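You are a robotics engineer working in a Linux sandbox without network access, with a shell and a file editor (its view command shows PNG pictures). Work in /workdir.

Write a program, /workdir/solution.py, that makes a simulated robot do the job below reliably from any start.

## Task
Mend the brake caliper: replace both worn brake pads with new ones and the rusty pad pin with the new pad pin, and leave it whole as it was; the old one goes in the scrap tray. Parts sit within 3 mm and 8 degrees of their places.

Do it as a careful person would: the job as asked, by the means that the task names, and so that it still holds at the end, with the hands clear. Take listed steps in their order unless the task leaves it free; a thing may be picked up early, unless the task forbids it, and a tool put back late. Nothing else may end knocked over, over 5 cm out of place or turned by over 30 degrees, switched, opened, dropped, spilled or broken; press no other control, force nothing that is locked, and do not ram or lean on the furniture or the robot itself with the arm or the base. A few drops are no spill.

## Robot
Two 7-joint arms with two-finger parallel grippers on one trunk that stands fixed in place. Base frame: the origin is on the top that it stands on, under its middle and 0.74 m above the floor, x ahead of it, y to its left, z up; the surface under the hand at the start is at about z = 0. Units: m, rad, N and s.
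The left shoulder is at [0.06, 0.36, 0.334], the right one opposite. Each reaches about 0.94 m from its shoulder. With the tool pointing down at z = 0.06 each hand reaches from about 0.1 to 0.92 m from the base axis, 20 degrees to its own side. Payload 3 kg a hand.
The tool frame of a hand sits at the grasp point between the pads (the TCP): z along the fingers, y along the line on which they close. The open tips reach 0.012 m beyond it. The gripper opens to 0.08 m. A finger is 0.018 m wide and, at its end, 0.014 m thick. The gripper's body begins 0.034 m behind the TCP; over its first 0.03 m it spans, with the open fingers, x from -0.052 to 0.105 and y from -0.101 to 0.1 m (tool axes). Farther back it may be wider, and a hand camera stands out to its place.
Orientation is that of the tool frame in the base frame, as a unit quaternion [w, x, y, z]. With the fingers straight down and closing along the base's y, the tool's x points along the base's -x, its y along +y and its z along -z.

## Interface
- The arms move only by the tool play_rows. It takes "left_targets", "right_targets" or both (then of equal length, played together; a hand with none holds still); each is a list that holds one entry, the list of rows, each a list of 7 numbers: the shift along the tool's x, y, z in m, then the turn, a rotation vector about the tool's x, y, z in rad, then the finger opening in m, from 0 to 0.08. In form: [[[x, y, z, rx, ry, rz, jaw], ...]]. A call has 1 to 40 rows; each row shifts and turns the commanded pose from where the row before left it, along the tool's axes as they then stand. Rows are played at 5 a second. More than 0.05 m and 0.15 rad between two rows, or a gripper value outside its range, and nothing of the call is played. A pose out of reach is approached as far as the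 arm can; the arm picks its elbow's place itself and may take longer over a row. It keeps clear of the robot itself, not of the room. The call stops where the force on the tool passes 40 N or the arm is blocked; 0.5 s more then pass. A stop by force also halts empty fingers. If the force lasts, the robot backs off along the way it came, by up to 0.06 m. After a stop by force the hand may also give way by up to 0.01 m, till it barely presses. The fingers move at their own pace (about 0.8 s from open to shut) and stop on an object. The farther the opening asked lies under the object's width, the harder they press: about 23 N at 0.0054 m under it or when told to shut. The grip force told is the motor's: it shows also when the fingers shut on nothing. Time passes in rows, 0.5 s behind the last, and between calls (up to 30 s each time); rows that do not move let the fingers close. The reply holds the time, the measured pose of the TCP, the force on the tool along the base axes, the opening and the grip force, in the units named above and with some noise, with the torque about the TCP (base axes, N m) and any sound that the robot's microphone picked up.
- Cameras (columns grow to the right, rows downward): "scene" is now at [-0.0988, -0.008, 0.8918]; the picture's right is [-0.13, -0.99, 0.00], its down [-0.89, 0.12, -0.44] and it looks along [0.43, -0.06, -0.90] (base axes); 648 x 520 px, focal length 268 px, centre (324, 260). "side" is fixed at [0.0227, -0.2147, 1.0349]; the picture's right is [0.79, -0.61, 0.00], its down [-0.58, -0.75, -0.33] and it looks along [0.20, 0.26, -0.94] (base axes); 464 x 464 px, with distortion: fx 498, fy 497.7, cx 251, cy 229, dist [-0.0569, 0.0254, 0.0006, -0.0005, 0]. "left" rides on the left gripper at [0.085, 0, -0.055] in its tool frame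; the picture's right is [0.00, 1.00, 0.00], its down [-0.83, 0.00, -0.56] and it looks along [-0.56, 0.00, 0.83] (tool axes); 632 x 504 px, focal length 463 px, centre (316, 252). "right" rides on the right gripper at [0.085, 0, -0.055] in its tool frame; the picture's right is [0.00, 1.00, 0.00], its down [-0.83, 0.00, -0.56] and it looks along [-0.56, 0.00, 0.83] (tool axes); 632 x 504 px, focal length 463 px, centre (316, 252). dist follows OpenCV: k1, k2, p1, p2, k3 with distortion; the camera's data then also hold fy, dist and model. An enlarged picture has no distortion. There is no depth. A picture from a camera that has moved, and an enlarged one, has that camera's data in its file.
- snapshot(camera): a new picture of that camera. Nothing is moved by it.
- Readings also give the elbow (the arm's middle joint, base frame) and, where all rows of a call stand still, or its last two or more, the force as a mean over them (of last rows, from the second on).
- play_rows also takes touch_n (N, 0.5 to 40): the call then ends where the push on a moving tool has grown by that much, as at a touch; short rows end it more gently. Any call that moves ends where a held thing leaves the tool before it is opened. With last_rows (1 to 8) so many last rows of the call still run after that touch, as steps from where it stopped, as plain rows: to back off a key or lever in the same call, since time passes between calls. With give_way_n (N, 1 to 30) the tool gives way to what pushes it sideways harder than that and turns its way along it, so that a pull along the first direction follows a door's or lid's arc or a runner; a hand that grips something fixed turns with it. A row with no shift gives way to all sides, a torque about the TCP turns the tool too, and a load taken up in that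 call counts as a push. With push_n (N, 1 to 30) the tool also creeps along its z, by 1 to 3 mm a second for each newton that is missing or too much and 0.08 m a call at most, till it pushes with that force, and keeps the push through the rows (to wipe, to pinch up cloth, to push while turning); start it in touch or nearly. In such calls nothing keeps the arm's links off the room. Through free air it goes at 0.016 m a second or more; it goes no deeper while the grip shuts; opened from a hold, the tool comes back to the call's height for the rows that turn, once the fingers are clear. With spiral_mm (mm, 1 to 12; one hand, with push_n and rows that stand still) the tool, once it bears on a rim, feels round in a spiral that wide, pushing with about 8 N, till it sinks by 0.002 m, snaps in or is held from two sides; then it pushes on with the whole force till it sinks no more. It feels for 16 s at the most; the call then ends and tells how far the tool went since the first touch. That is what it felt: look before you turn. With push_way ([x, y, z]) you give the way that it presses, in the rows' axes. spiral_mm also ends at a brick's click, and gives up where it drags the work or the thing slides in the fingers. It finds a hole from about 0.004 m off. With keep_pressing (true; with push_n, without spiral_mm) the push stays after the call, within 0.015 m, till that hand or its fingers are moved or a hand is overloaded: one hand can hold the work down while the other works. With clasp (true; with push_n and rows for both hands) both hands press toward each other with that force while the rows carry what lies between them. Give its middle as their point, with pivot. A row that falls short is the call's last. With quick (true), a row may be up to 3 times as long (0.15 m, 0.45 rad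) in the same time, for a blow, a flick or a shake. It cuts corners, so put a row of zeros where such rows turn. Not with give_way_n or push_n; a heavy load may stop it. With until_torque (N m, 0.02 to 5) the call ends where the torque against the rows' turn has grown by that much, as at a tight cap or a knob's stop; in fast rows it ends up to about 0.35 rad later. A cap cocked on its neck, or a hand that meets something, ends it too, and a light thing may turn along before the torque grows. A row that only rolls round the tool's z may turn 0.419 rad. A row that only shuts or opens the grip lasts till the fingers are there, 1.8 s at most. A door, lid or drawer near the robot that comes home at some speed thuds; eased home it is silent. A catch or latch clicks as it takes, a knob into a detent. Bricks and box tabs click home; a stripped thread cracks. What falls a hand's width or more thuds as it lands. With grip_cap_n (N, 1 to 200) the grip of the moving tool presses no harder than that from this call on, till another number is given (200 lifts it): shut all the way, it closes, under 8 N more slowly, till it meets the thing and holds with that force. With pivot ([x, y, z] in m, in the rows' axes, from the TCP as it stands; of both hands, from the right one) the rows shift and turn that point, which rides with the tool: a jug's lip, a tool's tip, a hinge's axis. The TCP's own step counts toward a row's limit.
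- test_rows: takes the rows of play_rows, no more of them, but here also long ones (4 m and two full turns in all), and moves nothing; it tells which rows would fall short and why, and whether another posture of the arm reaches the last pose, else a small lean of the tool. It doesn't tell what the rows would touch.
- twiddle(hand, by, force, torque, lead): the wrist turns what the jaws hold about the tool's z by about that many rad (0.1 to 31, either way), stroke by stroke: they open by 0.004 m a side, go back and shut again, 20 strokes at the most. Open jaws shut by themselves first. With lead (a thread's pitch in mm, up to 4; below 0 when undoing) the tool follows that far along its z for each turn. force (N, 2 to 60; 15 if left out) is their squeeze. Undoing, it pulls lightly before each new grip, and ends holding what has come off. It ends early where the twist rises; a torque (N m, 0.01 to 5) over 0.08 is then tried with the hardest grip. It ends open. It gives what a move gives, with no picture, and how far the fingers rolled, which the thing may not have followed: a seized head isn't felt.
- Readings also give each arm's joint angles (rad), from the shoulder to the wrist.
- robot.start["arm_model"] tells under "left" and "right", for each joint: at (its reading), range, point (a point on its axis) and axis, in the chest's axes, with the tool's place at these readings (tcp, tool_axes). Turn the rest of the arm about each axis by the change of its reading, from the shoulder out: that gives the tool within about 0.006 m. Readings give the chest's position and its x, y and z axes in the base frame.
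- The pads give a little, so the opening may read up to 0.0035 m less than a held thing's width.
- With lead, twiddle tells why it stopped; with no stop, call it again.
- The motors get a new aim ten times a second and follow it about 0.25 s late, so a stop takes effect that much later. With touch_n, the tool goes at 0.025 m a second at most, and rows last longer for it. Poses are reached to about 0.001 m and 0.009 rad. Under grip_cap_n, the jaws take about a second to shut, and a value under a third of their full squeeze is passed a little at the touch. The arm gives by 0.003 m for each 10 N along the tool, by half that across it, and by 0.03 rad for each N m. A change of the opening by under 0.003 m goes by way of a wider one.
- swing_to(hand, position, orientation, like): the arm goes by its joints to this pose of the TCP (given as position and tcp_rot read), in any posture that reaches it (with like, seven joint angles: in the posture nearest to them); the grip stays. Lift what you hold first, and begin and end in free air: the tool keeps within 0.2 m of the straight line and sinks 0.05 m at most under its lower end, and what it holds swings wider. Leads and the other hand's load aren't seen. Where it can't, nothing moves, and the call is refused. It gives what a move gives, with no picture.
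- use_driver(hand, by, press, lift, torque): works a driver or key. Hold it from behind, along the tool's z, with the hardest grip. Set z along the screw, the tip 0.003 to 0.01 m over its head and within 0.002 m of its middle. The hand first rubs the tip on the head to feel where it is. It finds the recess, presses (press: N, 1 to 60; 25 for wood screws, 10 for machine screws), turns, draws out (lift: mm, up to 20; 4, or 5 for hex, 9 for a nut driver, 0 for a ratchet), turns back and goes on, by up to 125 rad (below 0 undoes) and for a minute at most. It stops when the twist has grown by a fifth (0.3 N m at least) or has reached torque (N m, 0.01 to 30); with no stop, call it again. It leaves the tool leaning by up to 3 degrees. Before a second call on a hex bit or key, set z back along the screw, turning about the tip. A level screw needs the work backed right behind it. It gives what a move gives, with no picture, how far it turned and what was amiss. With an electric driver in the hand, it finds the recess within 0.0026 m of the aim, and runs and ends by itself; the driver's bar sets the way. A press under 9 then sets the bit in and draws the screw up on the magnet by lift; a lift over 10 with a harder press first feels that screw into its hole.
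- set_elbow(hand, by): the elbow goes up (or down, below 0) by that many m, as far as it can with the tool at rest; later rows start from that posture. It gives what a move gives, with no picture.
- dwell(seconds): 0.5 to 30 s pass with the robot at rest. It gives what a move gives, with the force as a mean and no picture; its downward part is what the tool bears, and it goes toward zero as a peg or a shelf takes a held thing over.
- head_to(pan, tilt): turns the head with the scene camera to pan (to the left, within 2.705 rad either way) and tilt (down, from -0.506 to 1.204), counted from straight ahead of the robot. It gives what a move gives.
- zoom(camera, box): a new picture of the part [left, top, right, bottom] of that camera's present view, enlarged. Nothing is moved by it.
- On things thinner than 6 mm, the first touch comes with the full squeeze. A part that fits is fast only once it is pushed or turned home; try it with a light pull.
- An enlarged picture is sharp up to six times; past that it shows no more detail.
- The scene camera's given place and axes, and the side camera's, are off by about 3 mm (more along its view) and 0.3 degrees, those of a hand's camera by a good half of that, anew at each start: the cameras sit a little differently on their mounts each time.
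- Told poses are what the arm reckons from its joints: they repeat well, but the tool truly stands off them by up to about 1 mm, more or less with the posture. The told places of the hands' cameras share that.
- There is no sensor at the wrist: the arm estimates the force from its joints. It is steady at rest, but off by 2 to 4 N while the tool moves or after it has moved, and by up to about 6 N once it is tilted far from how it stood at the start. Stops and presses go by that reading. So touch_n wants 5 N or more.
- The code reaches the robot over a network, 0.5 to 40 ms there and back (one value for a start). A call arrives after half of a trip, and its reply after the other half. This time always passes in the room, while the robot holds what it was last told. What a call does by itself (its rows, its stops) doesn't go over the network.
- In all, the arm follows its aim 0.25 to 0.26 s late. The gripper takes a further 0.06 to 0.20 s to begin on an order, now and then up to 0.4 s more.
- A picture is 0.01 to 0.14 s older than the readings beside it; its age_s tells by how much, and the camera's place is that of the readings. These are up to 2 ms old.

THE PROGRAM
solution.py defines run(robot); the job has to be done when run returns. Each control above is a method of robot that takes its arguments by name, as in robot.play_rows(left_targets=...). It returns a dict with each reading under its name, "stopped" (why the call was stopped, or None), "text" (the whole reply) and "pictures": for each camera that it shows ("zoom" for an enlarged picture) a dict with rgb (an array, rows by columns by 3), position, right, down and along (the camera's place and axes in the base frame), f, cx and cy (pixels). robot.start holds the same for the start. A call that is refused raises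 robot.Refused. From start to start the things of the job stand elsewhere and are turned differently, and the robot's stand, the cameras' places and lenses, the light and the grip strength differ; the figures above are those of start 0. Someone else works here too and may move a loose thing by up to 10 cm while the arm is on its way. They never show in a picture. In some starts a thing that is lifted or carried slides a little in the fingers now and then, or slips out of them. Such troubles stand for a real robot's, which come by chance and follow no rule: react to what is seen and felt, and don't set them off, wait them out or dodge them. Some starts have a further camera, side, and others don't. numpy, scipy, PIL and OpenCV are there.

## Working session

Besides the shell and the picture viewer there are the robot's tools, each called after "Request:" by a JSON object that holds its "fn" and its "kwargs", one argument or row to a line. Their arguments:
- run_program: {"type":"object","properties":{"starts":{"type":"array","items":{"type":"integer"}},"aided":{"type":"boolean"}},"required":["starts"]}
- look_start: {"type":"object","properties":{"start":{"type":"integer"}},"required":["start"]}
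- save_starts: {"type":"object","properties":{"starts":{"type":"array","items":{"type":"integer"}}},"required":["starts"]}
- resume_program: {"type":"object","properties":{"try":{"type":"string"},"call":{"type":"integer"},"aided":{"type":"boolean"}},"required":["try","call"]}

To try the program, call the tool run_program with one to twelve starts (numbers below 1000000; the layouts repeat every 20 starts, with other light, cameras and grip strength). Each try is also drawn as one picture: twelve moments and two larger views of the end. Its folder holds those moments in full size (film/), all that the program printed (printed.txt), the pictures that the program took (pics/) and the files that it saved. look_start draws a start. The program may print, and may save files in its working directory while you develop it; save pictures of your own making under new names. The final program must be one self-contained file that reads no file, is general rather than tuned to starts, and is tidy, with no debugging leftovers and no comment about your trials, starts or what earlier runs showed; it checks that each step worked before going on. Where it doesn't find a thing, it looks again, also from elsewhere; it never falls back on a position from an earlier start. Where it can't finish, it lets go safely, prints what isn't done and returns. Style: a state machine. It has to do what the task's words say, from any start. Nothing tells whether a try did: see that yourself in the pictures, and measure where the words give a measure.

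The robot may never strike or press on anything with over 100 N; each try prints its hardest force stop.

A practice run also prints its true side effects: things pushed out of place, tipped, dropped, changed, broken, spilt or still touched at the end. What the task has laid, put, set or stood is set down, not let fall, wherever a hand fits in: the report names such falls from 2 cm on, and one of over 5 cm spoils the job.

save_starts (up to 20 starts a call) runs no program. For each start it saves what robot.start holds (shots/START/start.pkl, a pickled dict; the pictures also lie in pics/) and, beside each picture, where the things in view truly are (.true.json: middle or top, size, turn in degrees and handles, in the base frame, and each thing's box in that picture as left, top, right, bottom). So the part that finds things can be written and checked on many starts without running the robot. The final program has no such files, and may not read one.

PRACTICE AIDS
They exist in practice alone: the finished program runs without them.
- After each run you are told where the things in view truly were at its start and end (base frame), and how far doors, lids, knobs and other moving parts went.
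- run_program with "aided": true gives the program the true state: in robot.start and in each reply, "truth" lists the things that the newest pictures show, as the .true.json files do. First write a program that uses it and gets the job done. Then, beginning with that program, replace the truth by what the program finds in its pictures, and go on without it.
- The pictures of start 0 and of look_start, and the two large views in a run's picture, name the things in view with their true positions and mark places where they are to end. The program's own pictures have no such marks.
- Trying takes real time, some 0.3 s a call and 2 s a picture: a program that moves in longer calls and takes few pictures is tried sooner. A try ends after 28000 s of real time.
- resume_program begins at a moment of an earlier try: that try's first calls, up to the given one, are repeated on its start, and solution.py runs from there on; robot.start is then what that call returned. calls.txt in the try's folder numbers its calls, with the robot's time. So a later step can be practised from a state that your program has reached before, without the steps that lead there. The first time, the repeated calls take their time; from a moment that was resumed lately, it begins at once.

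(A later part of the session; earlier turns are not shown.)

```bash
cd /workdir && cat src/10_geometry.py src/20_models.py
```

```text
"""Mend the brake caliper: scrap the rusty pin and both worn pads, then fit the new ones.

Things are found by laying their edge models over pictures of the hand cameras. The same models
tell which grip and which arm have room. The job itself is the state machine Job at the end.
Lengths are in mm and angles in degrees (joint angles in rad); a pose is a 4 x 4 matrix.
"""
import heapq
import itertools
from dataclasses import dataclass
from enum import Enum, auto

import cv2
import numpy as np
from numpy.linalg import inv, norm
from scipy.spatial.transform import Rotation


# ---------------------------------------------------------------------------------------- poses

def shift(x=0.0, y=0.0, z=0.0):
    pose = np.eye(4)
    pose[:3, 3] = x, y, z
    return pose


def turn(x=0.0, y=0.0, z=0.0):
    """The turn by the rotation vector (x, y, z)."""
    pose = np.eye(4)
    pose[:3, :3] = cv2.Rodrigues(np.radians([x, y, z]))[0]
    return pose


def nudge(six):
    return shift(*six[:3]) @ turn(*six[3:])


def place(pose, points):
    """The points of a frame as they lie when it has this pose (or each of these poses)."""
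    return np.asarray(points, float) @ np.swapaxes(pose[..., :3, :3], -1, -2) + pose[..., None, :3, 3]


def rolled_upright(pose):
    """The pose, rolled about its x until its z points up as far as it can."""
    return pose @ turn(x=np.degrees(np.arctan2(-pose[2, 1], pose[2, 2])))


def heading(pose):
    return np.degrees(np.arctan2(pose[1, 0], pose[0, 0]))


def rotation_between(a, b):
    """The rotation vector, in a's axes, that turns a as b is turned."""
    return Rotation.from_matrix(a[:3, :3].T @ b[:3, :3]).as_rotvec(degrees=True)


def distance(a, b):
    return norm(a[:3, 3] - b[:3, 3])


def blend(a, b, share):
    return shift(*(b[:3, 3] - a[:3, 3]) * share) @ a @ turn(*rotation_between(a, b) * share)


def tipped(a, b):
    """The rotation vector of the shortest turn from one direction to another."""
    return unit(np.cross(a, b)) * np.degrees(np.arccos(np.clip(unit(a) @ unit(b), -1, 1)))


def slant(tool):
    """How far the fingers of a tool pose point away from straight down."""
    return np.degrees(np.arccos(np.clip(-tool[..., 2, 2], -1, 1)))


def unit(vectors):
    return vectors / np.maximum(norm(vectors, axis=-1, keepdims=True), 1e-12)


def wrapped(angle):
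    return (angle + 180) % 360 - 180


UP = np.array([0.0, 0.0, 1.0])
DOWN = turn(x=180)


# --------------------------------------------------------------------------------------- shapes

class Solid:
    """A convex body through rings of corners. A hollow solid shows its edges but is no body;
    a rough one is a body, but its edges are not looked for."""

    def __init__(self, rings, rough=False, hollow=False):
        self.rough, self.hollow = rough, hollow
        self.rings = rings = np.array(rings, float)
        count = rings.shape[1]
        following = np.roll(rings, -1, axis=1)
        walls = unit(np.cross(following[1:] - rings[:-1], following[:-1] - rings[1:]))
        lids = np.repeat(unit(np.cross(rings, following).sum(1))[:, None], count, axis=1)
        normals = np.concatenate([lids[:1], walls, lids[-1:]])
        anchors = np.concatenate([rings[:1], rings])
        normals *= np.sign(((anchors - rings.mean((0, 1))) * normals).sum(-1, keepdims=True))
        planes = np.concatenate([normals, -(normals * anchors).sum(-1, keepdims=True)], axis=-1)
        self.planes = planes.reshape(-1, 4)[count - 1:1 - count]
        # An edge is its two ends and the normals of the two faces that meet there.
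        around = np.stack([rings, following, normals[:-1], normals[1:]], 2)
        along = np.stack([rings[:-1], rings[1:], normals[1:-1], np.roll(normals[1:-1], 1, 1)], 2)
        self.edges = np.concatenate([around, along]).reshape(-1, 4, 3)


def prism(outline, x0, x1, **kind):
    return Solid([[(x, y, z) for y, z in outline] for x in (x0, x1)], **kind)


def block(x0, x1, y0, y1, z0, z1, **kind):
    return prism([(y0, z0), (y1, z0), (y1, z1), (y0, z1)], x0, x1, **kind)


def circle(radius, count):
    angles = np.arange(count) * 2 * np.pi / count
    return radius * np.c_[np.cos(angles), np.sin(angles)]


def shaft(profile, z=0.0, count=24, **kind):
    """A round body along x; the profile lists (x, radius)."""
    return Solid([[(x, a, z + b) for a, b in circle(r, count)] for x, r in profile], **kind)


def column(foot, top, radius):
    return Solid([[(x + a, y + b, z) for a, b in circle(radius, 12)] for x, y, z in (foot, top)], rough=True)


def shell(half_x, half_y, radius, z0, z1):
    """A hollow box with round upright edges."""
    arcs = circle(radius, 32)[1::2]
    outline = arcs + np.sign(arcs) * ((half_x, half_y) - arcs.max(0))
    return Solid([[(x, y, z) for x, y in outline] for z in (z0, z1)], hollow=True)


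def mirrored(half):
    return list(half) + [(-a, b) for a, b in reversed(half)]


def points_along(edges, step):
    """Points about a step apart on the edges, and the number of the edge of each."""
    lengths = norm(edges[:, 1] - edges[:, 0], axis=1)
    ends = np.cumsum(lengths)
    stations = np.arange(step / 2, lengths.sum(), step)
    index = np.searchsorted(ends, stations)
    share = ((ends[index] - stations) / lengths[index])[:, None]
    return edges[index, 0] * share + edges[index, 1] * (1 - share), index


class Model:
    """The shape of a thing: a union of solids."""

    def __init__(self, *solids):
        self.bodies = [solid for solid in solids if not solid.hollow]
        self.planes = np.concatenate([body.planes for body in self.bodies])
        self.firsts = np.cumsum([0] + [len(body.planes) for body in self.bodies[:-1]])
        self.corners = np.concatenate([body.rings.reshape(-1, 3) for body in self.bodies])
        shown = [solid for solid in solids if not solid.rough] or solids
        self.edges = np.concatenate([solid.edges for solid in shown])
        self.owners = np.concatenate([
            np.full(len(solid.edges), -1 if solid.hollow else self.bodies.index(solid)) for solid in shown])
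        self.middle = (self.edges[:, 0].min(0) + self.edges[:, 0].max(0)) / 2
        self.radius = norm(self.edges[:, 0] - self.middle, axis=1).max()

    def covers(self, points, eye, swell):
        """For each point and each body, swollen so much: is it in the way to the eye?"""
        height = points @ self.planes[:, :3].T + self.planes[:, 3] - swell
        climb = unit(eye - points) @ self.planes[:, :3].T
        crossing = -height / np.where(np.abs(climb) < 1e-9, 1e-9, climb)
        enters = np.maximum.reduceat(np.where(climb <= -1e-9, crossing, 0), self.firsts, axis=1)
        leaves = np.minimum.reduceat(np.where(climb > -1e-9, crossing, np.inf), self.firsts, axis=1)
        return (leaves > enters) & (enters < norm(eye - points, axis=1, keepdims=True))

    def outline(self, eye, step):
        """Points on the edges that show from the eye, and the edges' directions there."""
        sight = eye - self.edges[:, 0]
        facing = (sight[:, None] * self.edges[:, 2:]).sum(-1) > 0
        sharp = (self.edges[:, 2] * self.edges[:, 3]).sum(-1) < 0.85
        showing = (facing[:, 0] != facing[:, 1]) | (sharp & facing[:, 0])
        points, index = points_along(self.edges[showing], step)
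        edges, owners = self.edges[showing][index], self.owners[showing][index, None]
        covered = self.covers(points, eye, np.where(owners < 0, -0.05, 0.1))
        free = ~(covered & (owners != np.arange(len(self.bodies)))).any(1)
        return points[free], unit(edges[free, 1] - edges[free, 0])

    def gaps(self, points, limit):
        """About how far each point is from the shape, up to the limit; below zero inside."""
        gaps = np.full(len(points), float(limit))
        near = np.flatnonzero(within(points, self.corners, limit))
        for body in self.bodies:
            index = near[within(points[near], body.rings.reshape(-1, 3), limit)]
            heights = points[index] @ body.planes[:, :3].T + body.planes[:, 3]
            gaps[index] = np.minimum(gaps[index], heights.max(1))
        return gaps

    def resting(self, pose, level):
        """The pose, raised or lowered until the shape just touches that level."""
        return shift(z=level - place(pose, self.corners)[:, 2].min()) @ pose


def within(points, corners, margin):
    return ((points > corners.min(0) - margin) & (points < corners.max(0) + margin)).all(1)


def skin(x0, x1, y0, y1, z0, z1, step):
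    """Points all over the faces of a box."""
    low, high = np.array([x0, y0, z0]), np.array([x1, y1, z1])
    axes = [np.linspace(a, b, int(np.ceil((b - a) / step)) + 1) for a, b in zip(low, high)]
    points = np.array(list(itertools.product(*axes)))
    return points[((points == low) | (points == high)).any(1)]


# ------------------------------------------------------------------------ the things of the job

SIDES = (1, -1)

# A pad: the origin is in its hole, z runs up the tab, and the lining lies toward -x.
PAD_FOOT = 45.5
PAD_HINGE = (0.0, 0.0, 8.0)     # where the fingers hold the tab by its edges
TAB_WIDTH = 22.0
PAD_WIDTH = 60.0
PAD = Model(
    prism(mirrored([(7, 18), (11, 14), (11, -12)]), -2, 2),
    prism(mirrored([(22, -10.8), (30, -17.8), (30, -42.5), (27, -PAD_FOOT)]), -2, 2),
    block(-6.9, -2, -25.9, 25.9, -42.4, -19.1),
    prism(circle(3.5, 16) - (0, 0.5), -2, 2, hollow=True))

# A pin: the origin is under its head, which lies toward +x.
PIN_LENGTH = 47.3
HEAD_LENGTH = 16.0
HEAD_WIDTH = 12.0
PIN = Model(
    shaft([(0, 6), (HEAD_LENGTH - 1, 6), (HEAD_LENGTH, 5)]),
    shaft([(-PIN_LENGTH, 1), (3.5 - PIN_LENGTH, 2.5), (0, 2.5)]))

# The caliper: the origin is on the pin's axis over the disc, and the pin's head lies toward +x.
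BORE_HEIGHT = 181.4
CALIPER = Model(
    *(solid for s in SIDES for solid in (
        prism(mirrored([(38.1, -11.6), (46, -19), (46, -38), (33.6, -52.3)]), s * 12.3, s * 29.7),
        prism(mirrored([(4, 7), (8, 3), (8, -13)]), s * 13.4, s * 22),
        block(-12.3, 12.3, s * 30.9, s * 43.8, -24, -12.1),
        shaft([(s * 28, 17), (s * 36, 17), (s * 39, 14)], z=-32))),
    shaft([(-2, 77.4), (2, 77.4)], z=-94.7, count=48, rough=True),
    shaft([(2, 14), (12, 10)], z=-94.7, count=8, rough=True),
    column((-21, 28, -12), (-21, 28, -2), 4.2),
    column((-21, 28, -2), (-21, 28, 7), 3),
    block(-29, -10, -18, 18, -174, -51, rough=True),
    block(-55, 55, -60, 60, -BORE_HEIGHT, 8 - BORE_HEIGHT, rough=True),
    *(column((44 * a, 49 * b, -174), (44 * a, 49 * b, -170), 5) for a in SIDES for b in SIDES))
PAD_SEATS = (shift(x=9.5), turn(z=180) @ shift(x=9.5))
PIN_SEAT = shift(x=22)

# The wooden holder of the new parts, the tray and the leaflet have their origins on the table.
HOLDER = Model(
    block(-49.9, 49.9, -64.9, 64.9, 0, 11.6),
    *(block(x + s * 5, x + s * 9.9, -5, 55, 11, 23.8) for x in (-25, 25) for s in SIDES),
    *(block(x - 2, x + 2, -47, -29, 11, 24) for x in (-22, 8)),
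    *(block(x - 2, x + 2, s * 3.3 - 38, s * 9 - 38, 24, 26.9) for x in (-22, 8) for s in SIDES),
    block(20, 24, -47, -29, 11, 20.4))
PAD_SLOTS = (shift(-22.5, 25, 12 + PAD_FOOT), shift(27.5, 25, 12 + PAD_FOOT))
PIN_CRADLE = shift(17.2, -38, 26.5)

TRAY_FLOOR, TRAY_RIM = 4.0, 30.0
TRAY = Model(
    block(-63, 63, -78, 78, 0, TRAY_FLOOR, rough=True),
    *(block(s * 66, s * 67.2, -78, 78, 0, TRAY_RIM - 1, rough=True) for s in SIDES),
    *(block(-63, 63, s * 81, s * 82.2, 0, TRAY_RIM - 1, rough=True) for s in SIDES),
    shell(70, 85, 11, 3, TRAY_RIM),
    shell(67.5, 82.5, 8.5, TRAY_RIM - 0.1, TRAY_RIM))

LEAFLET = Model(
    prism([(0, 2), (150, 262), (153, 260), (3, 0)], -210, 210),
    prism([(6, 0), (145, 240), (193, 0)], -190, 190, rough=True))

# The robot's post and the feet of its arms, in the base frame.
TRUNK = Model(
    column((0, 0, 0), (0, 0, 95), 50),
    block(-105, 68, -29, 29, 85, 112, rough=True),
    column((0, 0, 110), (-120, 0, 850), 19),
    *(column((50, s * 360, 0), (60, s * 360, 140), 85) for s in SIDES))

# A hand, in its tool frame.
FINGER_TIP = 11.7
FINGER_OUTLINE = mirrored(
    [(4.45 + a, FINGER_TIP - 4.3 + b) for b, a in circle(4.3, 16)[:5]] + [(8.75, FINGER_TIP - 17.5)])
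CAMERA_MOUNT = shift(85, 0, -55) @ turn(y=-34.25) @ turn(z=90)
HAND_SKIN = np.concatenate([
    skin(-22, 22, -102, 102, -108, -34, 11),
    skin(-32, 32, -45, 45, -108, -45, 13),
    skin(-52, -29, -17, 17, -86, -42, 12),
    skin(70, 108, -17, 17, -85, -46, 12),
    skin(30, 70, -6, 6, -100, -72, 14),
    skin(-45, 45, -45, 45, -165, -108, 18),
    skin(-35, 35, -98, 98, -160, -112, 18)])


def fingers(gap):
    """The model of a hand's two fingers at an opening."""
    def layer(s, y0, y1):
        return Solid([[(x, s * (gap / 2 + y), z) for x, z in FINGER_OUTLINE] for y in (y0, y1)])

    def stem(s):
        outline = [(8.3, -6), (15, -6), (25, -23), (25, -35), (17, -35), (17, -22)]
        return prism([(s * (gap / 2 + y), z) for y, z in outline[:5]], -9.5, 9.5, rough=True)

    return Model(*(solid for s in SIDES for solid in (layer(s, 0.25, 9.8), layer(s, 9.95, 14.7), stem(s))))


def finger_skin(gap):
    """Points on the two fingers, the same number at any opening."""
    one = np.concatenate([
        [(x, y, z) for x, z in FINGER_OUTLINE + [(0, FINGER_TIP), (-8.75, 1), (8.75, 1)] for y in (0, 5, 10, 14.7)],
        [(x, y, z) for x in (-9.5, 0, 9.5) for y, z in ((18, -11), (21.5, -17), (25, -23), (25, -30))]])
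    return np.concatenate([(one + (0, gap / 2, 0)) * (1, s, 1) for s in SIDES])


@dataclass(eq=False)
class Thing:
    name: str
    model: Model
    pose: np.ndarray = None     # where it was last seen

    @property
    def middle(self):
        return place(self.pose, [self.model.middle])[0]


@dataclass(eq=False)
class Part(Thing):
    source: Thing = None        # what it sits in at first,
    berth: np.ndarray = None    # and its pose in that
    seat: np.ndarray = None     # the pose in the caliper where it is to end; None for scrap
    setbacks: int = 0


@dataclass(eq=False)
class Grip:
    pose: np.ndarray            # of the tool, in the part's frame
    width: float
    cost: float
    proper: bool = False        # the part can be fitted from this grip


def pad_grips():
    """By the edges of the tab; for a pad that lies awkwardly also by its sides or its faces."""
    for flip in (turn(), turn(z=180)):
        for pitch, depth in itertools.product(range(-120, 121, 15), (5.2, 3.7, 2.5)):
            pose = shift(z=3.8 + depth) @ turn(y=pitch) @ shift(x=-2) @ flip @ DOWN @ shift(z=depth - FINGER_TIP)
            hidden = place(inv(pose), [PAD.middle])[0, 0] < -12
            yield Grip(pose, TAB_WIDTH, (5.2 - depth) / 2 + 2 * hidden, True)
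        reach = flip @ DOWN @ shift(z=4 - FINGER_TIP)
        for angle in range(0, 360, 15):
            for x in (0, -3):
                yield Grip(shift(x, 0, -30) @ turn(y=angle) @ reach, PAD_WIDTH, 4 - x / 2)
            for x, y, z, width in ((0, 0, 12, 4), (-2.5, -20, -30, 9), (-2.5, 20, -30, 9), (-2.5, 0, -36, 9)):
                yield Grip(shift(x, y, z) @ turn(x=angle) @ turn(z=90) @ reach, width, 5)


def pin_grips():
    """Across the head, with the shank before the camera; else the other way round or across the shank."""
    for flip, roll, pitch in itertools.product((180, 0), range(-45, 46, 15), range(-90, 91, 15)):
        for x, width, depth, cost in ((10, HEAD_WIDTH, 4.2, 0), (12, HEAD_WIDTH, 2.5, 2), (-12, 5, 3, 4), (-35, 5, 2, 5)):
            pose = shift(x) @ turn(x=roll) @ turn(y=pitch) @ turn(z=flip) @ DOWN @ shift(z=depth - FINGER_TIP)
            yield Grip(pose, width, cost + (flip == 0), x > 0 and flip == 180)


GRIPS = {PAD: list(pad_grips()), PIN: list(pin_grips())}
```

```bash
cd /workdir && cat src/30_vision.py src/40_arm.py
```

```text
# --------------------------------------------------------------------------------------- seeing

class Picture:
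    """A picture of a hand camera, with that camera's pose and the things that ride in front of it."""

    def __init__(self, shot, pose, foreground=()):
        self.rgb, self.focal, self.pose, self.foreground = shot["rgb"], shot["f"], pose, foreground
        self.centre = np.array([shot["cx"], shot["cy"]]) - 0.5
        self.size = np.array(self.rgb.shape[1::-1])
        self.tones = cv2.GaussianBlur(16 * np.sqrt(self.rgb.astype(np.float32) + 8), (0, 0), 0.8)

    def pixels(self, points):
        seen = place(inv(self.pose), points)
        return seen[:, :2] / np.maximum(seen[:, 2:], 1.0) * self.focal + self.centre

    def shows(self, points, hiders=()):
        """Which points lie in the picture, with none of the hiders in front of them."""
        pixels = self.pixels(points)
        shown = ((pixels > 4) & (pixels < self.size - 5)).all(1)
        for hider in (*self.foreground, *hiders):
            back = inv(hider.pose)
            index = np.flatnonzero(shown)
            shown[index] = ~hider.model.covers(place(back, points[index]), (back @ self.pose)[:3, 3], 0).any(1)
        return shown

    def edges_across(self, pixels, along, reach):
        """The clearest edges within reach across lines: their offsets in pixels and their weights."""
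        across = along[:, ::-1] * (1, -1)
        steps = np.arange(-reach - 2, reach + 3)

        def strip(aside):
            grid = pixels[:, None] + across[:, None] * steps[:, None] + along[:, None] * aside
            return cv2.remap(self.tones, grid.astype(np.float32), None, cv2.INTER_LINEAR,
                             borderMode=cv2.BORDER_REPLICATE)

        strips = [strip(aside) for aside in (-3, -1, 1, 3)]
        mean = sum(strips) / 4
        contrast = norm(mean[:, 2:] - mean[:, :-2], axis=2) / 2
        askew = norm(strips[3] + strips[2] - strips[1] - strips[0], axis=2)[:, 2:-2] / 8
        before, here, after = contrast[:, :-2], contrast[:, 1:-1], contrast[:, 2:]
        strength = np.where((here >= before) & (here > after), here - 1.5 * askew, 0)
        offsets = steps[2:-2] + np.clip(0.5 * (before - after) / np.minimum(before - 2 * here + after, -1e-6), -1, 1)
        best = np.argsort(-strength, axis=1)[:, :6]
        strength = np.maximum(np.take_along_axis(strength, best, 1) - 0.7, 0)
        return np.take_along_axis(offsets, best, 1), strength / (strength + 2)


def edge_evidence(model, pose, picture, doubt, hiders):
    """For points on the model's outline: how they move across it with a nudge of the pose,
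    and the offsets (mm) and weights of the picture's edges near them. Also the share that is in view."""
    eye = (inv(pose) @ picture.pose)[:3, 3]
    points, directions = model.outline(eye, model.radius / 30)
    shown = picture.shows(place(pose, points), hiders)
    if shown.sum() < 20:
        return None
    points, directions = points[shown], directions[shown]
    pixels = picture.pixels(place(pose, points))
    along = unit(picture.pixels(place(pose, points + 0.1 * directions)) - pixels)
    scale = picture.focal / norm(eye - model.middle)
    moved = np.stack([picture.pixels(place(pose @ nudge(six), points)) - pixels for six in 0.01 * np.eye(6)], 1)
    slopes = (moved * (along[:, None, ::-1] * (1, -1))).sum(-1) / (0.01 * scale)
    reach = np.percentile(norm(slopes * doubt, axis=1), 90) * 1.2 + 1
    offsets, weights = picture.edges_across(pixels, along, max(4, int(reach * scale)))
    return (slopes, offsets / scale, weights, np.full(len(points), max(0.25, 0.8 / scale))), shown.mean()


def best_nudge(evidence, starts, stiffness, drift):
    """Pulls the outline onto the edges from each start; gives the best nudge and how well it fits."""
    slopes, offsets, weights, grain = evidence
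    products = (slopes[:, :, None] * slopes[:, None, :]).reshape(-1, 36)
    nudges = starts
    for blur in (6, 4, 3, 2, 1.5, 1, 1, 1):
        misses = (offsets - (nudges @ slopes.T)[..., None]).astype(np.float32)
        votes = weights / np.square(1 + np.square(misses / (1.5 * blur * grain[:, None]).astype(np.float32)))
        chosen = votes.argmax(-1)[..., None]
        votes, misses = (np.take_along_axis(values, chosen, -1)[..., 0] for values in (votes, misses))
        scores = votes.mean(1)
        pulls = votes * 2000 / len(slopes)
        matrices = (pulls @ products).reshape(-1, 6, 6) + np.diag(stiffness)
        forces = (pulls * misses) @ slopes - (nudges + drift) * stiffness
        nudges = nudges + np.linalg.solve(matrices, forces[..., None])[..., 0]
        nudges = nudges[np.argsort(-scores)[:max(4, 2 * len(nudges) // 3)]]
    return nudges[0], scores.max()


@dataclass
class Sighting:
    pose: np.ndarray
    match: float = 0.0          # how well the outline in view lies on edges
    in_view: float = 0.0        # the share of the outline that is in view

    @property
    def weight(self):
        return self.match * 1.15 * self.in_view / (self.in_view + 0.15)


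def fit(model, pose, pictures, doubt, hiders=()):
    """Lays the model over the pictures, near a pose that may be off by the doubt (a nudge)."""
    doubt = np.array(doubt, float)
    chance = np.random.default_rng(0)
    drift = np.zeros(6)
    for share, count in ((1.0, 80), (0.25, 12), (0.05, 1)):
        found = list(filter(None, (edge_evidence(model, pose, each, doubt * share, hiders) for each in pictures)))
        if not found:
            return Sighting(pose)
        evidence, in_view = zip(*found)
        starts = chance.uniform(-1, 1, (count, 6)) * doubt * share
        starts[0] = 0
        step, match = best_nudge([np.concatenate(each) for each in zip(*evidence)], starts, 4 / doubt ** 2, drift)
        pose, drift = pose @ nudge(step), drift + step
    return Sighting(pose, match, max(in_view))


class EdgeMap:
    """The edges of a picture, laid on a level square of the room and sorted by their direction."""
    DIRECTIONS = 12

    def __init__(self, picture, middle, radius, cell):
        self.eye, self.middle, self.radius, self.cell = picture.pose[:3, 3], np.array(middle, float), radius, cell
        self.count = int(2 * radius / cell)
        axis = np.arange(self.count) * cell - radius
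        spots = np.stack(np.meshgrid(axis, axis, [0.0]), -1).reshape(-1, 3) + self.middle
        pixels = picture.pixels(spots).reshape(self.count, self.count, 2).astype(np.float32)
        blur = 0.5 * cell * picture.focal / norm(self.eye - self.middle)
        tones = cv2.remap(cv2.GaussianBlur(picture.tones, (0, 0), blur), pixels, None, cv2.INTER_LINEAR,
                          borderMode=cv2.BORDER_REPLICATE)
        dx, dy = cv2.Sobel(tones, -1, 1, 0), cv2.Sobel(tones, -1, 0, 1)
        edges = cv2.Canny(dx.astype(np.int16), dy.astype(np.int16), 14, 28, L2gradient=True) > 0
        edges &= picture.shows(spots).reshape(edges.shape)
        angles = 0.5 * np.arctan2((2 * dx * dy).sum(-1), (dx * dx - dy * dy).sum(-1)) + np.pi / 2
        layers = []
        for angle in np.arange(self.DIRECTIONS) * np.pi / self.DIRECTIONS:
            alike = edges & (np.abs(np.sin(angles - angle)) < 0.3)
            layers.append(np.exp(-np.square(np.minimum(
                cv2.distanceTransform((~alike).astype(np.uint8), cv2.DIST_L2, 3), 20) / 2)))
        clutter = cv2.GaussianBlur(np.mean(layers, axis=0), (0, 0), 5)
        self.layers = np.array(layers) - 0.7 * clutter

    def scores(self, model, pose, offsets):
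        """How well the outline lies on edges, with the pose shifted by each pair of offsets in y and x."""
        points, directions = model.outline(place(inv(pose), [self.eye])[0], model.radius / 6)
        points, directions = place(pose, points) - self.eye, directions @ pose[:3, :3].T
        runs = directions[:, :2] - points[:, :2] * directions[:, 2:] / points[:, 2:]
        layer = np.round(np.arctan2(runs[:, 1], runs[:, 0]) * self.DIRECTIONS / np.pi).astype(int) % self.DIRECTIONS
        stretch = (self.middle[2] - self.eye[2]) / points[:, 2, None, None]
        spots = (points[:, :2, None] + offsets) * stretch + (self.eye - self.middle)[:2, None]
        cells = np.clip(np.round((spots + self.radius) / self.cell).astype(int), 0, self.count - 1)
        rows = (layer[:, None] * self.count + cells[:, 1]) * self.count
        return self.layers.take(rows[:, :, None] + cells[:, 0, None, :]).sum(0) / (len(points) + 8)

    def likely_poses(self, model, attitudes, count):
        """The poses that fit best anywhere on the map, of attitudes that stand at the origin."""
        offsets = np.arange(model.radius / 2 - self.radius, self.radius - model.radius / 2, 2 * self.cell)
        found = []
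        for attitude in attitudes:
            pose = shift(*(self.middle - place(attitude, [model.middle])[0])[:2]) @ attitude
            scores = self.scores(model, pose, offsets)
            rows, columns = np.nonzero((scores == cv2.dilate(scores, np.ones((7, 7)))) & (scores > 0.15))
            found += [(scores[r, c], offsets[c], offsets[r], pose) for r, c in zip(rows, columns)]
        poses = []
        for _, x, y, pose in sorted(found, key=lambda entry: -entry[0]):
            pose = shift(x, y) @ pose
            if all(distance(pose, other) > 6 * self.cell or norm(rotation_between(pose, other)) > 20 for other in poses):
                poses.append(pose)
                if len(poses) == count:
                    break
        return poses




# --------------------------------------------------------------------------------------- moving

class Trouble(Exception):
    """A step did not go as planned."""


class Slipped(Trouble):
    """The part has left the fingers."""


class OutOfReach(Trouble):
    """A move ended at the limit of the arm."""


class NoRoom(Trouble):
    """No arm has the room or the reach for a step."""


TRAVEL_HEIGHT = 300.0
PARK_HEIGHT = 560.0
FAST, STEADY, GENTLE = 45.0, 20.0, 5.0      # mm in a row
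ROW_TURN = 8.0
ROWS_IN_A_CALL = 40
FULL_GRIP = 200.0                           # N


def backed(tool, way, length=np.inf):
    """The tool pose, taken back along a rising way by that length, but not above the travel height."""
    return shift(*way * np.clip((TRAVEL_HEIGHT - tool[2, 3]) / way[2], 0, length)) @ tool


class Arm:
    """One arm, its hand and its camera."""
    UPPER_ARM, FOREARM, WRIST_OFFSET, HAND_LENGTH = 327.0, 393.0, 88.0, 210.0

    def __init__(self, robot, side):
        self.robot, self.side, self.readings = robot, side, robot.start
        self.outward = 1 if side == "left" else -1
        self.shoulder = np.array([60.0, 360.0 * self.outward, 334.0])
        self.parking = shift(440, 500 * self.outward, PARK_HEIGHT) @ turn(z=180) @ DOWN
        self.mount = CAMERA_MOUNT
        self.aim = self.tool        # rows are counted from the pose that was last asked for
        self.way_out = UP
        self.opening = min(self.gap, 80.0)
        self.load = None            # the part in the fingers, with its pose in the tool frame

    @property
    def tool(self):
        pose = shift(*np.multiply(self.readings[self.side + "_position"], 1000))
        pose[:3, :3] = Rotation.from_quat(np.roll(self.readings[self.side + "_tcp_rot"], -1)).as_matrix()
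        return pose

    @property
    def gap(self):
        return 1000 * self.readings[self.side + "_finger_gap"]

    def posture(self, tool):
        """For a tool pose: about where elbow and wrist are, and the last joint's angle from its middle."""
        along = tool[:3, 2]
        elbow = self.shoulder
        for _ in range(3):
            toward = elbow - tool[:3, 3]
            aside = unit(toward - (toward @ along) * along)
            wrist = tool[:3, 3] - self.HAND_LENGTH * along + self.WRIST_OFFSET * aside
            span, line = norm(wrist - self.shoulder), unit(wrist - self.shoulder)
            ahead = (span ** 2 + self.UPPER_ARM ** 2 - self.FOREARM ** 2) / (2 * span)
            rise = np.sqrt(max(self.UPPER_ARM ** 2 - ahead ** 2, 0))
            elbow = self.shoulder + ahead * line + rise * unit(UP - line[2] * line)
        roll = np.degrees(np.arctan2(aside @ tool[:3, 1], aside @ tool[:3, 0])) + 45 * self.outward
        return elbow, wrist, wrapped(roll)

    def bones(self, tool):
        """For a tool pose: points in the middle of the wrist and the forearm."""
        elbow, wrist, _ = self.posture(tool)
        across = 70 * unit(np.cross(tool[:3, 2], wrist - tool[:3, 3]))
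        return [wrist + share * (elbow - wrist) + aside * across
                for share, aside in ((0, 0), (0, -1), (0, 1), (0.2, -0.7), (0.2, 0.7), (0.4, 0), (0.6, 0))]

    def route(self, start, goal):
        """Poses that lead up to a safe height, round the shoulder and on to the goal."""
        height = np.clip(max(start[2, 3], goal[2, 3]), TRAVEL_HEIGHT, PARK_HEIGHT)
        first, last = (complex(*(pose[:2, 3] - self.shoulder[:2])) for pose in (start, goal))
        spin = np.angle(last / first, deg=True) + self.posture(goal)[2] - self.posture(start)[2]
        poses = []
        for share in np.linspace(0, 1, 4):
            spot = first * (last / first) ** share
            poses.append(turn(z=spin * share) @ blend(start, turn(z=-spin) @ goal, share))
            poses[-1][:3, 3] = self.shoulder[0] + spot.real, self.shoulder[1] + spot.imag, height
        return poses + [goal]

    def rows(self, poses, pace, most_turn=ROW_TURN):
        stations = [self.aim]
        for goal in poses:
            start = stations[-1]
            count = int(np.ceil(max(distance(start, goal) / pace, norm(rotation_between(start, goal)) / most_turn)))
            stations += [blend(start, goal, (step + 1) / count) for step in range(count)]
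        return [[*((inv(a) @ b)[:3, 3] / 1000).tolist(), *np.radians(rotation_between(a, b)).tolist(),
                 self.opening / 1000] for a, b in zip(stations, stations[1:] or stations)]

    def reaches(self, poses):
        for coarseness in (1, 1.5, 2, 3, 8):
            rows = self.rows(poses, 50 * coarseness, 20 * coarseness)
            if len(rows) <= ROWS_IN_A_CALL:
                break
        try:
            reply = self.robot.test_rows(**{self.side + "_targets": [rows]})
        except self.robot.Refused:
            return False
        return "fall short" not in reply["text"]

    def move(self, *poses, pace=STEADY, **options):
        """Goes through the poses. Tells whether a touch that was asked for ended the move."""
        rows, goal = self.rows(poses, pace), (self.aim, *poses)[-1]
        for first in range(0, len(rows), ROWS_IN_A_CALL):
            self.readings = self.robot.play_rows(
                **{self.side + "_targets": [rows[first:first + ROWS_IN_A_CALL]]}, **options)
            stopped, self.aim = self.readings["stopped"] or "", self.tool
            if self.load and (self.gap < 1 or "left the tool" in stopped):
                raise Slipped("it slipped out of the fingers")
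            if "as much as was asked" in stopped:
                return True
            if stopped:
                raise Trouble(f"the {self.side} arm was stopped: {stopped}")
            if "out of reach" in self.readings["text"]:
                raise OutOfReach(f"the {self.side} arm came to its limit")
        self.aim = goal
        return False

    def feel(self, *poses, force=12.0):
        """Goes gently, and only until something is touched. Tells whether that happened."""
        return self.move(*poses, pace=GENTLE, touch_n=force)

    def travel(self, goal):
        if distance(self.aim, goal) > 20 or norm(rotation_between(self.aim, goal)) > 10:
            self.move(*self.route(self.aim, goal)[:-1], pace=FAST)
        if not np.allclose(self.aim, goal):
            self.move(goal)

    def withdraw(self):
        """Rises to the travel height; where the arm comes to a limit, by small steps aside."""
        for _ in range(6):
            try:
                if self.aim[2, 3] < TRAVEL_HEIGHT - 5:
                    self.move(backed(self.aim, self.way_out))
                self.way_out = UP
                return
            except OutOfReach:
                span = self.posture(self.aim)[1] - self.shoulder
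                self.feel(shift(*unit(span * (1, 1, 0)) * np.copysign(15, 450 - norm(span))) @ self.aim)
        raise Trouble(f"the {self.side} hand cannot rise")

    def park(self):
        self.withdraw()
        if distance(self.aim, self.parking) > 20:
            self.travel(self.parking)

    def open(self, opening):
        self.opening, self.load = opening, None
        self.move(grip_cap_n=FULL_GRIP)

    def squeeze(self, force=FULL_GRIP):
        self.opening = 0.0
        self.move(grip_cap_n=force)

    def settle(self):
        """Comes to rest in free air, and counts further rows from where the tool then is."""
        self.move()
        self.aim = self.tool

    def picture(self, middle=None, radius=None, past_load=True):
        """A picture of the whole view, or an enlarged one of a ball in it."""
        pose = self.tool @ self.mount
        foreground = [Thing("the fingers", fingers(self.gap), self.tool)]
        if self.load and past_load:
            foreground.append(Thing(self.load.name, self.load.model, self.tool @ self.load.pose))
        lens = self.robot.start["pictures"][self.side]
        size = np.array(lens["rgb"].shape[1::-1])
        if middle is not None:
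            seen = place(inv(pose), [middle])[0]
            scale = lens["f"] / max(seen[2], 1.0)
            half = size * max(radius * scale / size.min(), 0.1)
            if half[0] < size[0] / 2:
                centre = np.clip(seen[:2] * scale + (lens["cx"], lens["cy"]), half, size - half)
                box = np.round([*centre - half, *centre + half]).tolist()
                return Picture(self.robot.zoom(camera=self.side, box=box)["pictures"]["zoom"], pose, foreground)
        return Picture(self.robot.snapshot(camera=self.side)["pictures"][self.side], pose, foreground)

    def calibrate(self):
        """Finds from the sight of the fingers where the camera sits on the hand."""
        for opening in (60.0, 75.0, 40.0):
            self.open(opening)
            self.settle()
            picture = self.picture()
            picture.foreground = ()
            sighting = fit(fingers(self.gap), self.tool, [picture], (7, 5, 7, 0.1, 0.1, 0.1))
            if sighting.match > 0.35:
                self.mount = inv(sighting.pose) @ self.tool @ self.mount
                return
        raise Trouble(f"the {self.side} camera does not show its fingers")
```

```bash
cd /workdir && cat src/50_bench.py src/60_plans.py
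```

```text
# ------------------------------------------------------------------------------------ the bench

LEAST_MATCH = {CALIPER: 0.3, HOLDER: 0.38, TRAY: 0.42, LEAFLET: 0.5, PAD: 0.33, PIN: 0.35}
STANDING_DOUBT = (5, 5, 2, 0.5, 0.5, 3)
SEATED_DOUBT = (3, 3, 2, 3, 5, 3)
LOOSE_DOUBT = (8, 8, 8, 10, 10, 10)
HELD_DOUBT = {PAD: (5, 1.5, 5, 3, 14, 4), PIN: (5, 1, 3, 1, 10, 3)}


class Bench:
    """The things of the job, and where they were last seen."""

    def __init__(self):
        self.caliper = caliper = Thing("the caliper", CALIPER)
        self.holder = holder = Thing("the holder of the new parts", HOLDER)
        self.tray = Thing("the scrap tray", TRAY)
        self.leaflet = Thing("the leaflet", LEAFLET)
        self.fixtures = [caliper, holder, self.tray]
        self.parts = [      # in the order of the work
            Part("the rusty pin", PIN, None, caliper, PIN_SEAT),
            Part("the first worn pad", PAD, None, caliper, PAD_SEATS[0]),
            Part("the second worn pad", PAD, None, caliper, PAD_SEATS[1]),
            Part("the first new pad", PAD, None, holder, PAD_SLOTS[1], PAD_SEATS[0]),
            Part("the second new pad", PAD, None, holder, PAD_SLOTS[0], PAD_SEATS[1]),
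            Part("the new pin", PIN, None, holder, PIN_CRADLE, PIN_SEAT)]
        self.things = [Thing("the robot", TRUNK, np.eye(4)), self.leaflet, *self.fixtures, *self.parts]

    def others(self, *apart):
        return [thing for thing in self.things if thing.pose is not None and thing not in apart]

    def bearer(self, part):
        """The fixture in or over which the part is."""
        for fixture in self.fixtures:
            if part.pose is not None and fixture.pose is not None:
                middle = place(inv(fixture.pose), [part.middle])
                if within(middle[:, :2], fixture.model.corners[:, :2], 0)[0]:
                    return fixture
        return None

    def riders(self, thing):
        return [part for part in self.parts if self.bearer(part) is thing]

    def depth_in_bore(self, pin_pose):
        """How far the tip of a pin is inside the caliper's bore; zero for a pin elsewhere."""
        head, tip = place(inv(self.caliper.pose @ PIN_SEAT) @ pin_pose, [(0, 0, 0), (-PIN_LENGTH, 0, 0)])
        return max(2 - tip[0], 0) if norm(tip[1:]) < 5 and head[0] > max(-4, tip[0] + 40) else 0.0

    def offset_from_seat(self, part, pose):
        return (inv(self.caliper.pose @ part.seat) @ pose)[:3, 3]

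    def is_done(self, part):
        if part.pose is None:
            return False
        if part.seat is None:
            return self.bearer(part) is self.tray and part.middle[2] < TRAY_RIM - 2
        facing = (self.caliper.pose @ part.seat)[:3, 0] @ part.pose[:3, 0]
        play = (1.2, 2.5, 2.5) if part.model is PIN else (3, 2.5, 1.8)
        return facing > 0.98 and (np.abs(self.offset_from_seat(part, part.pose)) < play).all()

    def note(self, thing, pose):
        """Takes a new pose for the thing; what rides on it goes along."""
        if thing.pose is not None:
            if thing in (self.caliper, self.tray) and norm(rotation_between(thing.pose, pose)) > 90:
                pose = pose @ turn(z=180)
            for part in self.riders(thing):
                part.pose = pose @ inv(thing.pose) @ part.pose
        thing.pose = rolled_upright(pose) if thing.model is PIN else pose

    def sighting(self, thing, pose, pictures, doubt):
        return fit(thing.model, pose, pictures, doubt, self.others(thing))

    def confirm(self, thing, pictures, doubt):
        """Looks for the thing near its noted pose, and notes it anew if it is there."""
        sighting = self.sighting(thing, thing.pose, pictures, doubt)
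        if sighting.weight < LEAST_MATCH[thing.model]:
            return False
        self.note(thing, sighting.pose)
        return True

    def hunt_fixture(self, thing, arm, spot, radius):
        """Looks for a standing thing within a radius of a spot, and notes it if it is there."""
        model = thing.model
        standing = model.resting(np.eye(4), 0)
        middle = np.array([*spot[:2], place(standing, [model.middle])[0, 2]])
        cell = model.radius / 45
        picture = arm.picture(middle, radius + model.radius)
        guesses = EdgeMap(picture, middle, radius + model.radius, cell).likely_poses(
            model, [standing @ turn(z=angle) for angle in range(0, 360, 5)], 8)
        hiders = self.others(thing, *self.riders(thing))
        best = max((fit(model, guess, [picture], (3 * cell, 3 * cell, 1, 0.3, 0.3, 4), hiders) for guess in guesses),
                   key=lambda sighting: sighting.weight, default=None)
        if best is None:
            return False
        if picture.focal < 2 * norm(picture.pose[:3, 3] - middle):
            picture = arm.picture(place(best.pose, [model.middle])[0], 1.2 * model.radius)
            best = fit(model, best.pose, [picture], STANDING_DOUBT, hiders)
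        if best.weight < LEAST_MATCH[model] or best.in_view < 0.5:
            return False
        self.note(thing, best.pose)
        return True

    def room(self, points, limit):
        """The least gap between the points and any thing, up to the limit."""
        return min(thing.model.gaps(place(inv(thing.pose), points), limit).min() for thing in self.others())

    def bare_spots(self, overview):
        """Spots on the table where the overview shows nothing but the mat, and where no thing has come since."""
        shares = cv2.blur(overview.rgb.astype(np.float32) + 1, (5, 5))
        shares /= shares.sum(-1, keepdims=True)
        grid = np.array([(x, y, 0.0) for x in range(150, 481, 30) for y in range(-330, 331, 30)])

        def tints(points):
            columns, rows = overview.pixels(points).round().astype(int).T
            return shares[rows, columns]

        mat = np.median(tints(grid[overview.shows(grid)]), axis=0)
        patch = np.array([(x, y, 0.0) for radius in (12, 28, 44) for x, y in circle(radius, 16)])
        return [spot for spot in grid
                if overview.shows(spot + patch).all() and norm(tints(spot + patch) - mat, axis=1).max() < 0.04
                and self.room(spot + patch + (0, 0, 4), 20) >= 20]


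# ------------------------------------------------------------------------------------- planning

def shortfall(margin, needed, wanted):
    """From 0 where a margin is as wanted to 1 where it is just as needed; below that infinite."""
    return max(wanted - margin, 0) / (wanted - needed) if margin >= needed else np.inf


@dataclass(eq=False)
class Plan:
    """One way for an arm to do a step."""
    arm: Arm
    tools: list                 # the tool's poses at the place of work
    opening: float
    cost: float
    way: np.ndarray             # the direction from which the hand comes and in which it leaves
    grip: Grip = None
    laid: list = ()             # the poses that a part takes while it is laid down
    onward: "Plan" = None       # the step after this one, which has to be possible as well

    def __post_init__(self):
        roll = abs(self.arm.posture(self.tools[-1])[2])
        self.cost += slant(self.tools[-1]) / 15 + 3 * shortfall(180 - roll, 20, 55)
        self.cost += self.onward.cost if self.onward else 0

    def hindrance(self, bench):
        """The cost of tight spots on the way in and at the place of work; infinite where there is no room."""
        tools = np.array([self.tools[-1]] + [backed(self.tools[0], self.way, length)
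                                             for length in (0, 12, 30, 60, 100, 150, 210)])
        if distance(self.tools[0], self.tools[-1]) > 5:
            tools = np.array([*tools, *(backed(self.tools[-1], self.way, length) for length in (50, 100, 160))])
        bones = np.array([self.arm.bones(tool) for tool in tools])
        spans = norm(bones[:, 0] - self.arm.shoulder, axis=1)
        cost = 5 * shortfall(spans.min(), 230, 300) + 3 * shortfall(720 - spans.max(), 5, 70)
        checks = [(place(tools, finger_skin(self.opening)), 0.1, 1.0, 0.5),
                  (place(tools, HAND_SKIN), 4, 20, 4), (bones, 45, 80, 4)]
        if self.laid:
            footprint = place(np.array(self.laid), points_along(self.arm.load.model.edges, 6)[0])
            footprint[..., 2] = footprint[..., 2].min() + 7
            checks.insert(0, (footprint, 2.5, 5, 2.5))
        for points, needed, wanted, weight in checks:
            if cost < np.inf:
                gap = min(bench.room(points.reshape(-1, 3), wanted), points[..., 2].min())
                cost += weight * shortfall(gap, needed, wanted)
        return cost + (self.onward.hindrance(bench) if self.onward and cost < np.inf else 0)

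    def path(self, start):
        poses = self.arm.route(start, backed(self.tools[0], self.way)) + [self.tools[0], self.tools[-1]]
        if self.onward:
            poses.append(backed(poses[-1], self.way))
            poses += self.onward.path(poses[-1])
        return poses


MOST_SLANT = 62.0
PIN_STANDOFF = PIN_LENGTH + 5


def ways_in(tool):
    """Directions from which the hand may come to a pose, with their costs."""
    yield UP, 0.0
    if slant(tool) > 10:
        yield unit(UP - tool[:3, 2]), 0.5
        yield -tool[:3, 2], 1.0


def lookouts(arm, eye, target, rolls):
    """Plans to hold the camera at the eye, with the target in the free upper part of its picture."""
    camera = shift(*eye) @ turn(*tipped(-UP, np.subtract(target, eye))) @ DOWN
    for roll in rolls:
        tool = camera @ turn(z=roll) @ turn(x=-13 if arm.load else -4) @ inv(arm.mount)
        yield Plan(arm, [tool], arm.gap, norm(rotation_between(arm.aim, tool)) / 90, UP)


def fittings(arm, bench, part, grip, held):
    """Plans to bring a part that is held so to its seat."""
    seat = bench.caliper.pose @ part.seat
    if part.model is PIN:
        choices = [[seat @ shift(x) @ turn(x=roll) @ inv(DOWN @ rolled_upright(DOWN @ held))
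                    for x in (PIN_STANDOFF, 1.5)] for roll in (0, -20, 20)]
    else:
        choices = [[seat @ shift(z=0.5) @ inv(held)]]
    for tools in choices:
        if grip.proper and slant(tools[0]) < 36:
            yield Plan(arm, tools, grip.width + 4, 0.0, UP)


def pickings(arm, bench, part):
    """Plans to pick a part up; those from which a new part can be fitted at once cost less."""
    depth = bench.depth_in_bore(part.pose) if part.model is PIN else 0
    guided = depth > 0 or part.model is PAD and part.pose[2, 2] > 0.95
    for grip in GRIPS[part.model]:
        tool = part.pose @ grip.pose
        if slant(tool) > MOST_SLANT:
            continue
        tools = [tool, shift(*bench.caliper.pose[:3, 0] * depth) @ tool]
        sequels = [(None, 0.0)]
        if part.seat is not None:
            sequels = [(None, 7.0)] + [(plan, 0.0) for plan in fittings(arm, bench, part, grip, inv(grip.pose))]
        for (way, detour), (onward, delay), (spare, risk) in itertools.product(
                [(UP, 0.0)] if guided else ways_in(tool), sequels, ((12, 0.0), (5, 1.5))):
            yield Plan(arm, tools, grip.width + spare, grip.cost + detour + delay + risk, way, grip, onward=onward)


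def swing(load, pitches, lean):
    """Poses of tool and pad while the pad, with its foot on the ground, hinges in the fingers to a lean."""
    hinge = place(load.pose, [PAD_HINGE])[0]
    tools, poses = [], []
    for pitch, angle in zip(np.linspace(*pitches, 7), np.linspace(0, lean - pitches[1] - lean_in_hand(load), 7)):
        held = shift(*hinge) @ turn(y=angle) @ shift(*-hinge) @ load.pose
        pose = DOWN @ turn(y=pitch) @ held
        poses.append(PAD.resting(shift(*-place(pose, [(0, 0, -PAD_FOOT)])[0]) @ pose, -0.7))
        tools.append(poses[-1] @ inv(held))
    return tools, poses


def lean_in_hand(pad):
    """How far the foot of a held pad has swung toward the camera."""
    return np.degrees(np.arctan2(-pad.pose[0, 2], -pad.pose[2, 2]))


def ways_to_lay(load, grip):
    """Ways to lay a held part flat near the origin: the poses of the tool and of the part, and a cost."""
    hinged = load.model is PAD and grip.proper
    if hinged:
        for side, pitch in itertools.product(SIDES, (20, 12, 0)):
            if 10 < pitch + side * lean_in_hand(load) < 70:
                yield *swing(load, (side * pitch, side * pitch), side * 76), (20 - pitch) / 10 + (side < 0)
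    axis = (DOWN @ load.pose)[:3, 0]
    levelling = tipped(axis, axis * (1, 1, 0) if load.model is PIN else np.copysign(UP, axis[2]))
    for angle in {min(norm(levelling), limit) for limit in (0, 15, 30, 45)}:
        for roll in (0, -20, 20) if load.model is PIN else (0,):
            pose = load.model.resting(turn(*unit(levelling) * angle) @ DOWN @ load.pose @ turn(x=roll), 0.3)
            yield [pose @ inv(load.pose)], [pose], (norm(levelling) - angle) / 8


def ways_to_stand(load):
    """The way to raise a pad that sticks out of the fingers sideways until it is in line with them."""
    side, lean = np.sign(lean_in_hand(load)), abs(lean_in_hand(load))
    yield *swing(load, (side * min(82 - lean, 22), side * 22), side * 16), 0.0


def layings(arm, grip, ways, spots):
    """Plans for each of these ways at each spot (a pose and a cost), with the hand turned every way."""
    for (tools, poses, cost), (spot, remoteness), yaw in itertools.product(ways, spots, range(0, 360, 30)):
        frame = spot @ turn(z=yaw) @ shift(*-place(poses[-1], [arm.load.model.middle])[0, :2])
        yield Plan(arm, [frame @ tool for tool in tools], grip.width + 8, cost + remoteness + (yaw % 90 > 0), UP,
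                   laid=[frame @ pose for pose in poses])


def tray_spots(tray, model):
    """Spots in the tray; those that leave the most room for the other parts cost least."""
    best = (34, 0) if model is PIN else (24, 38)
    for x, y in itertools.product((-best[0], 0, best[0]), (-38, 0, 38)):
        yield tray.pose @ shift(x, y, TRAY_FLOOR), norm(np.abs((x, y)) - best) / 15
```

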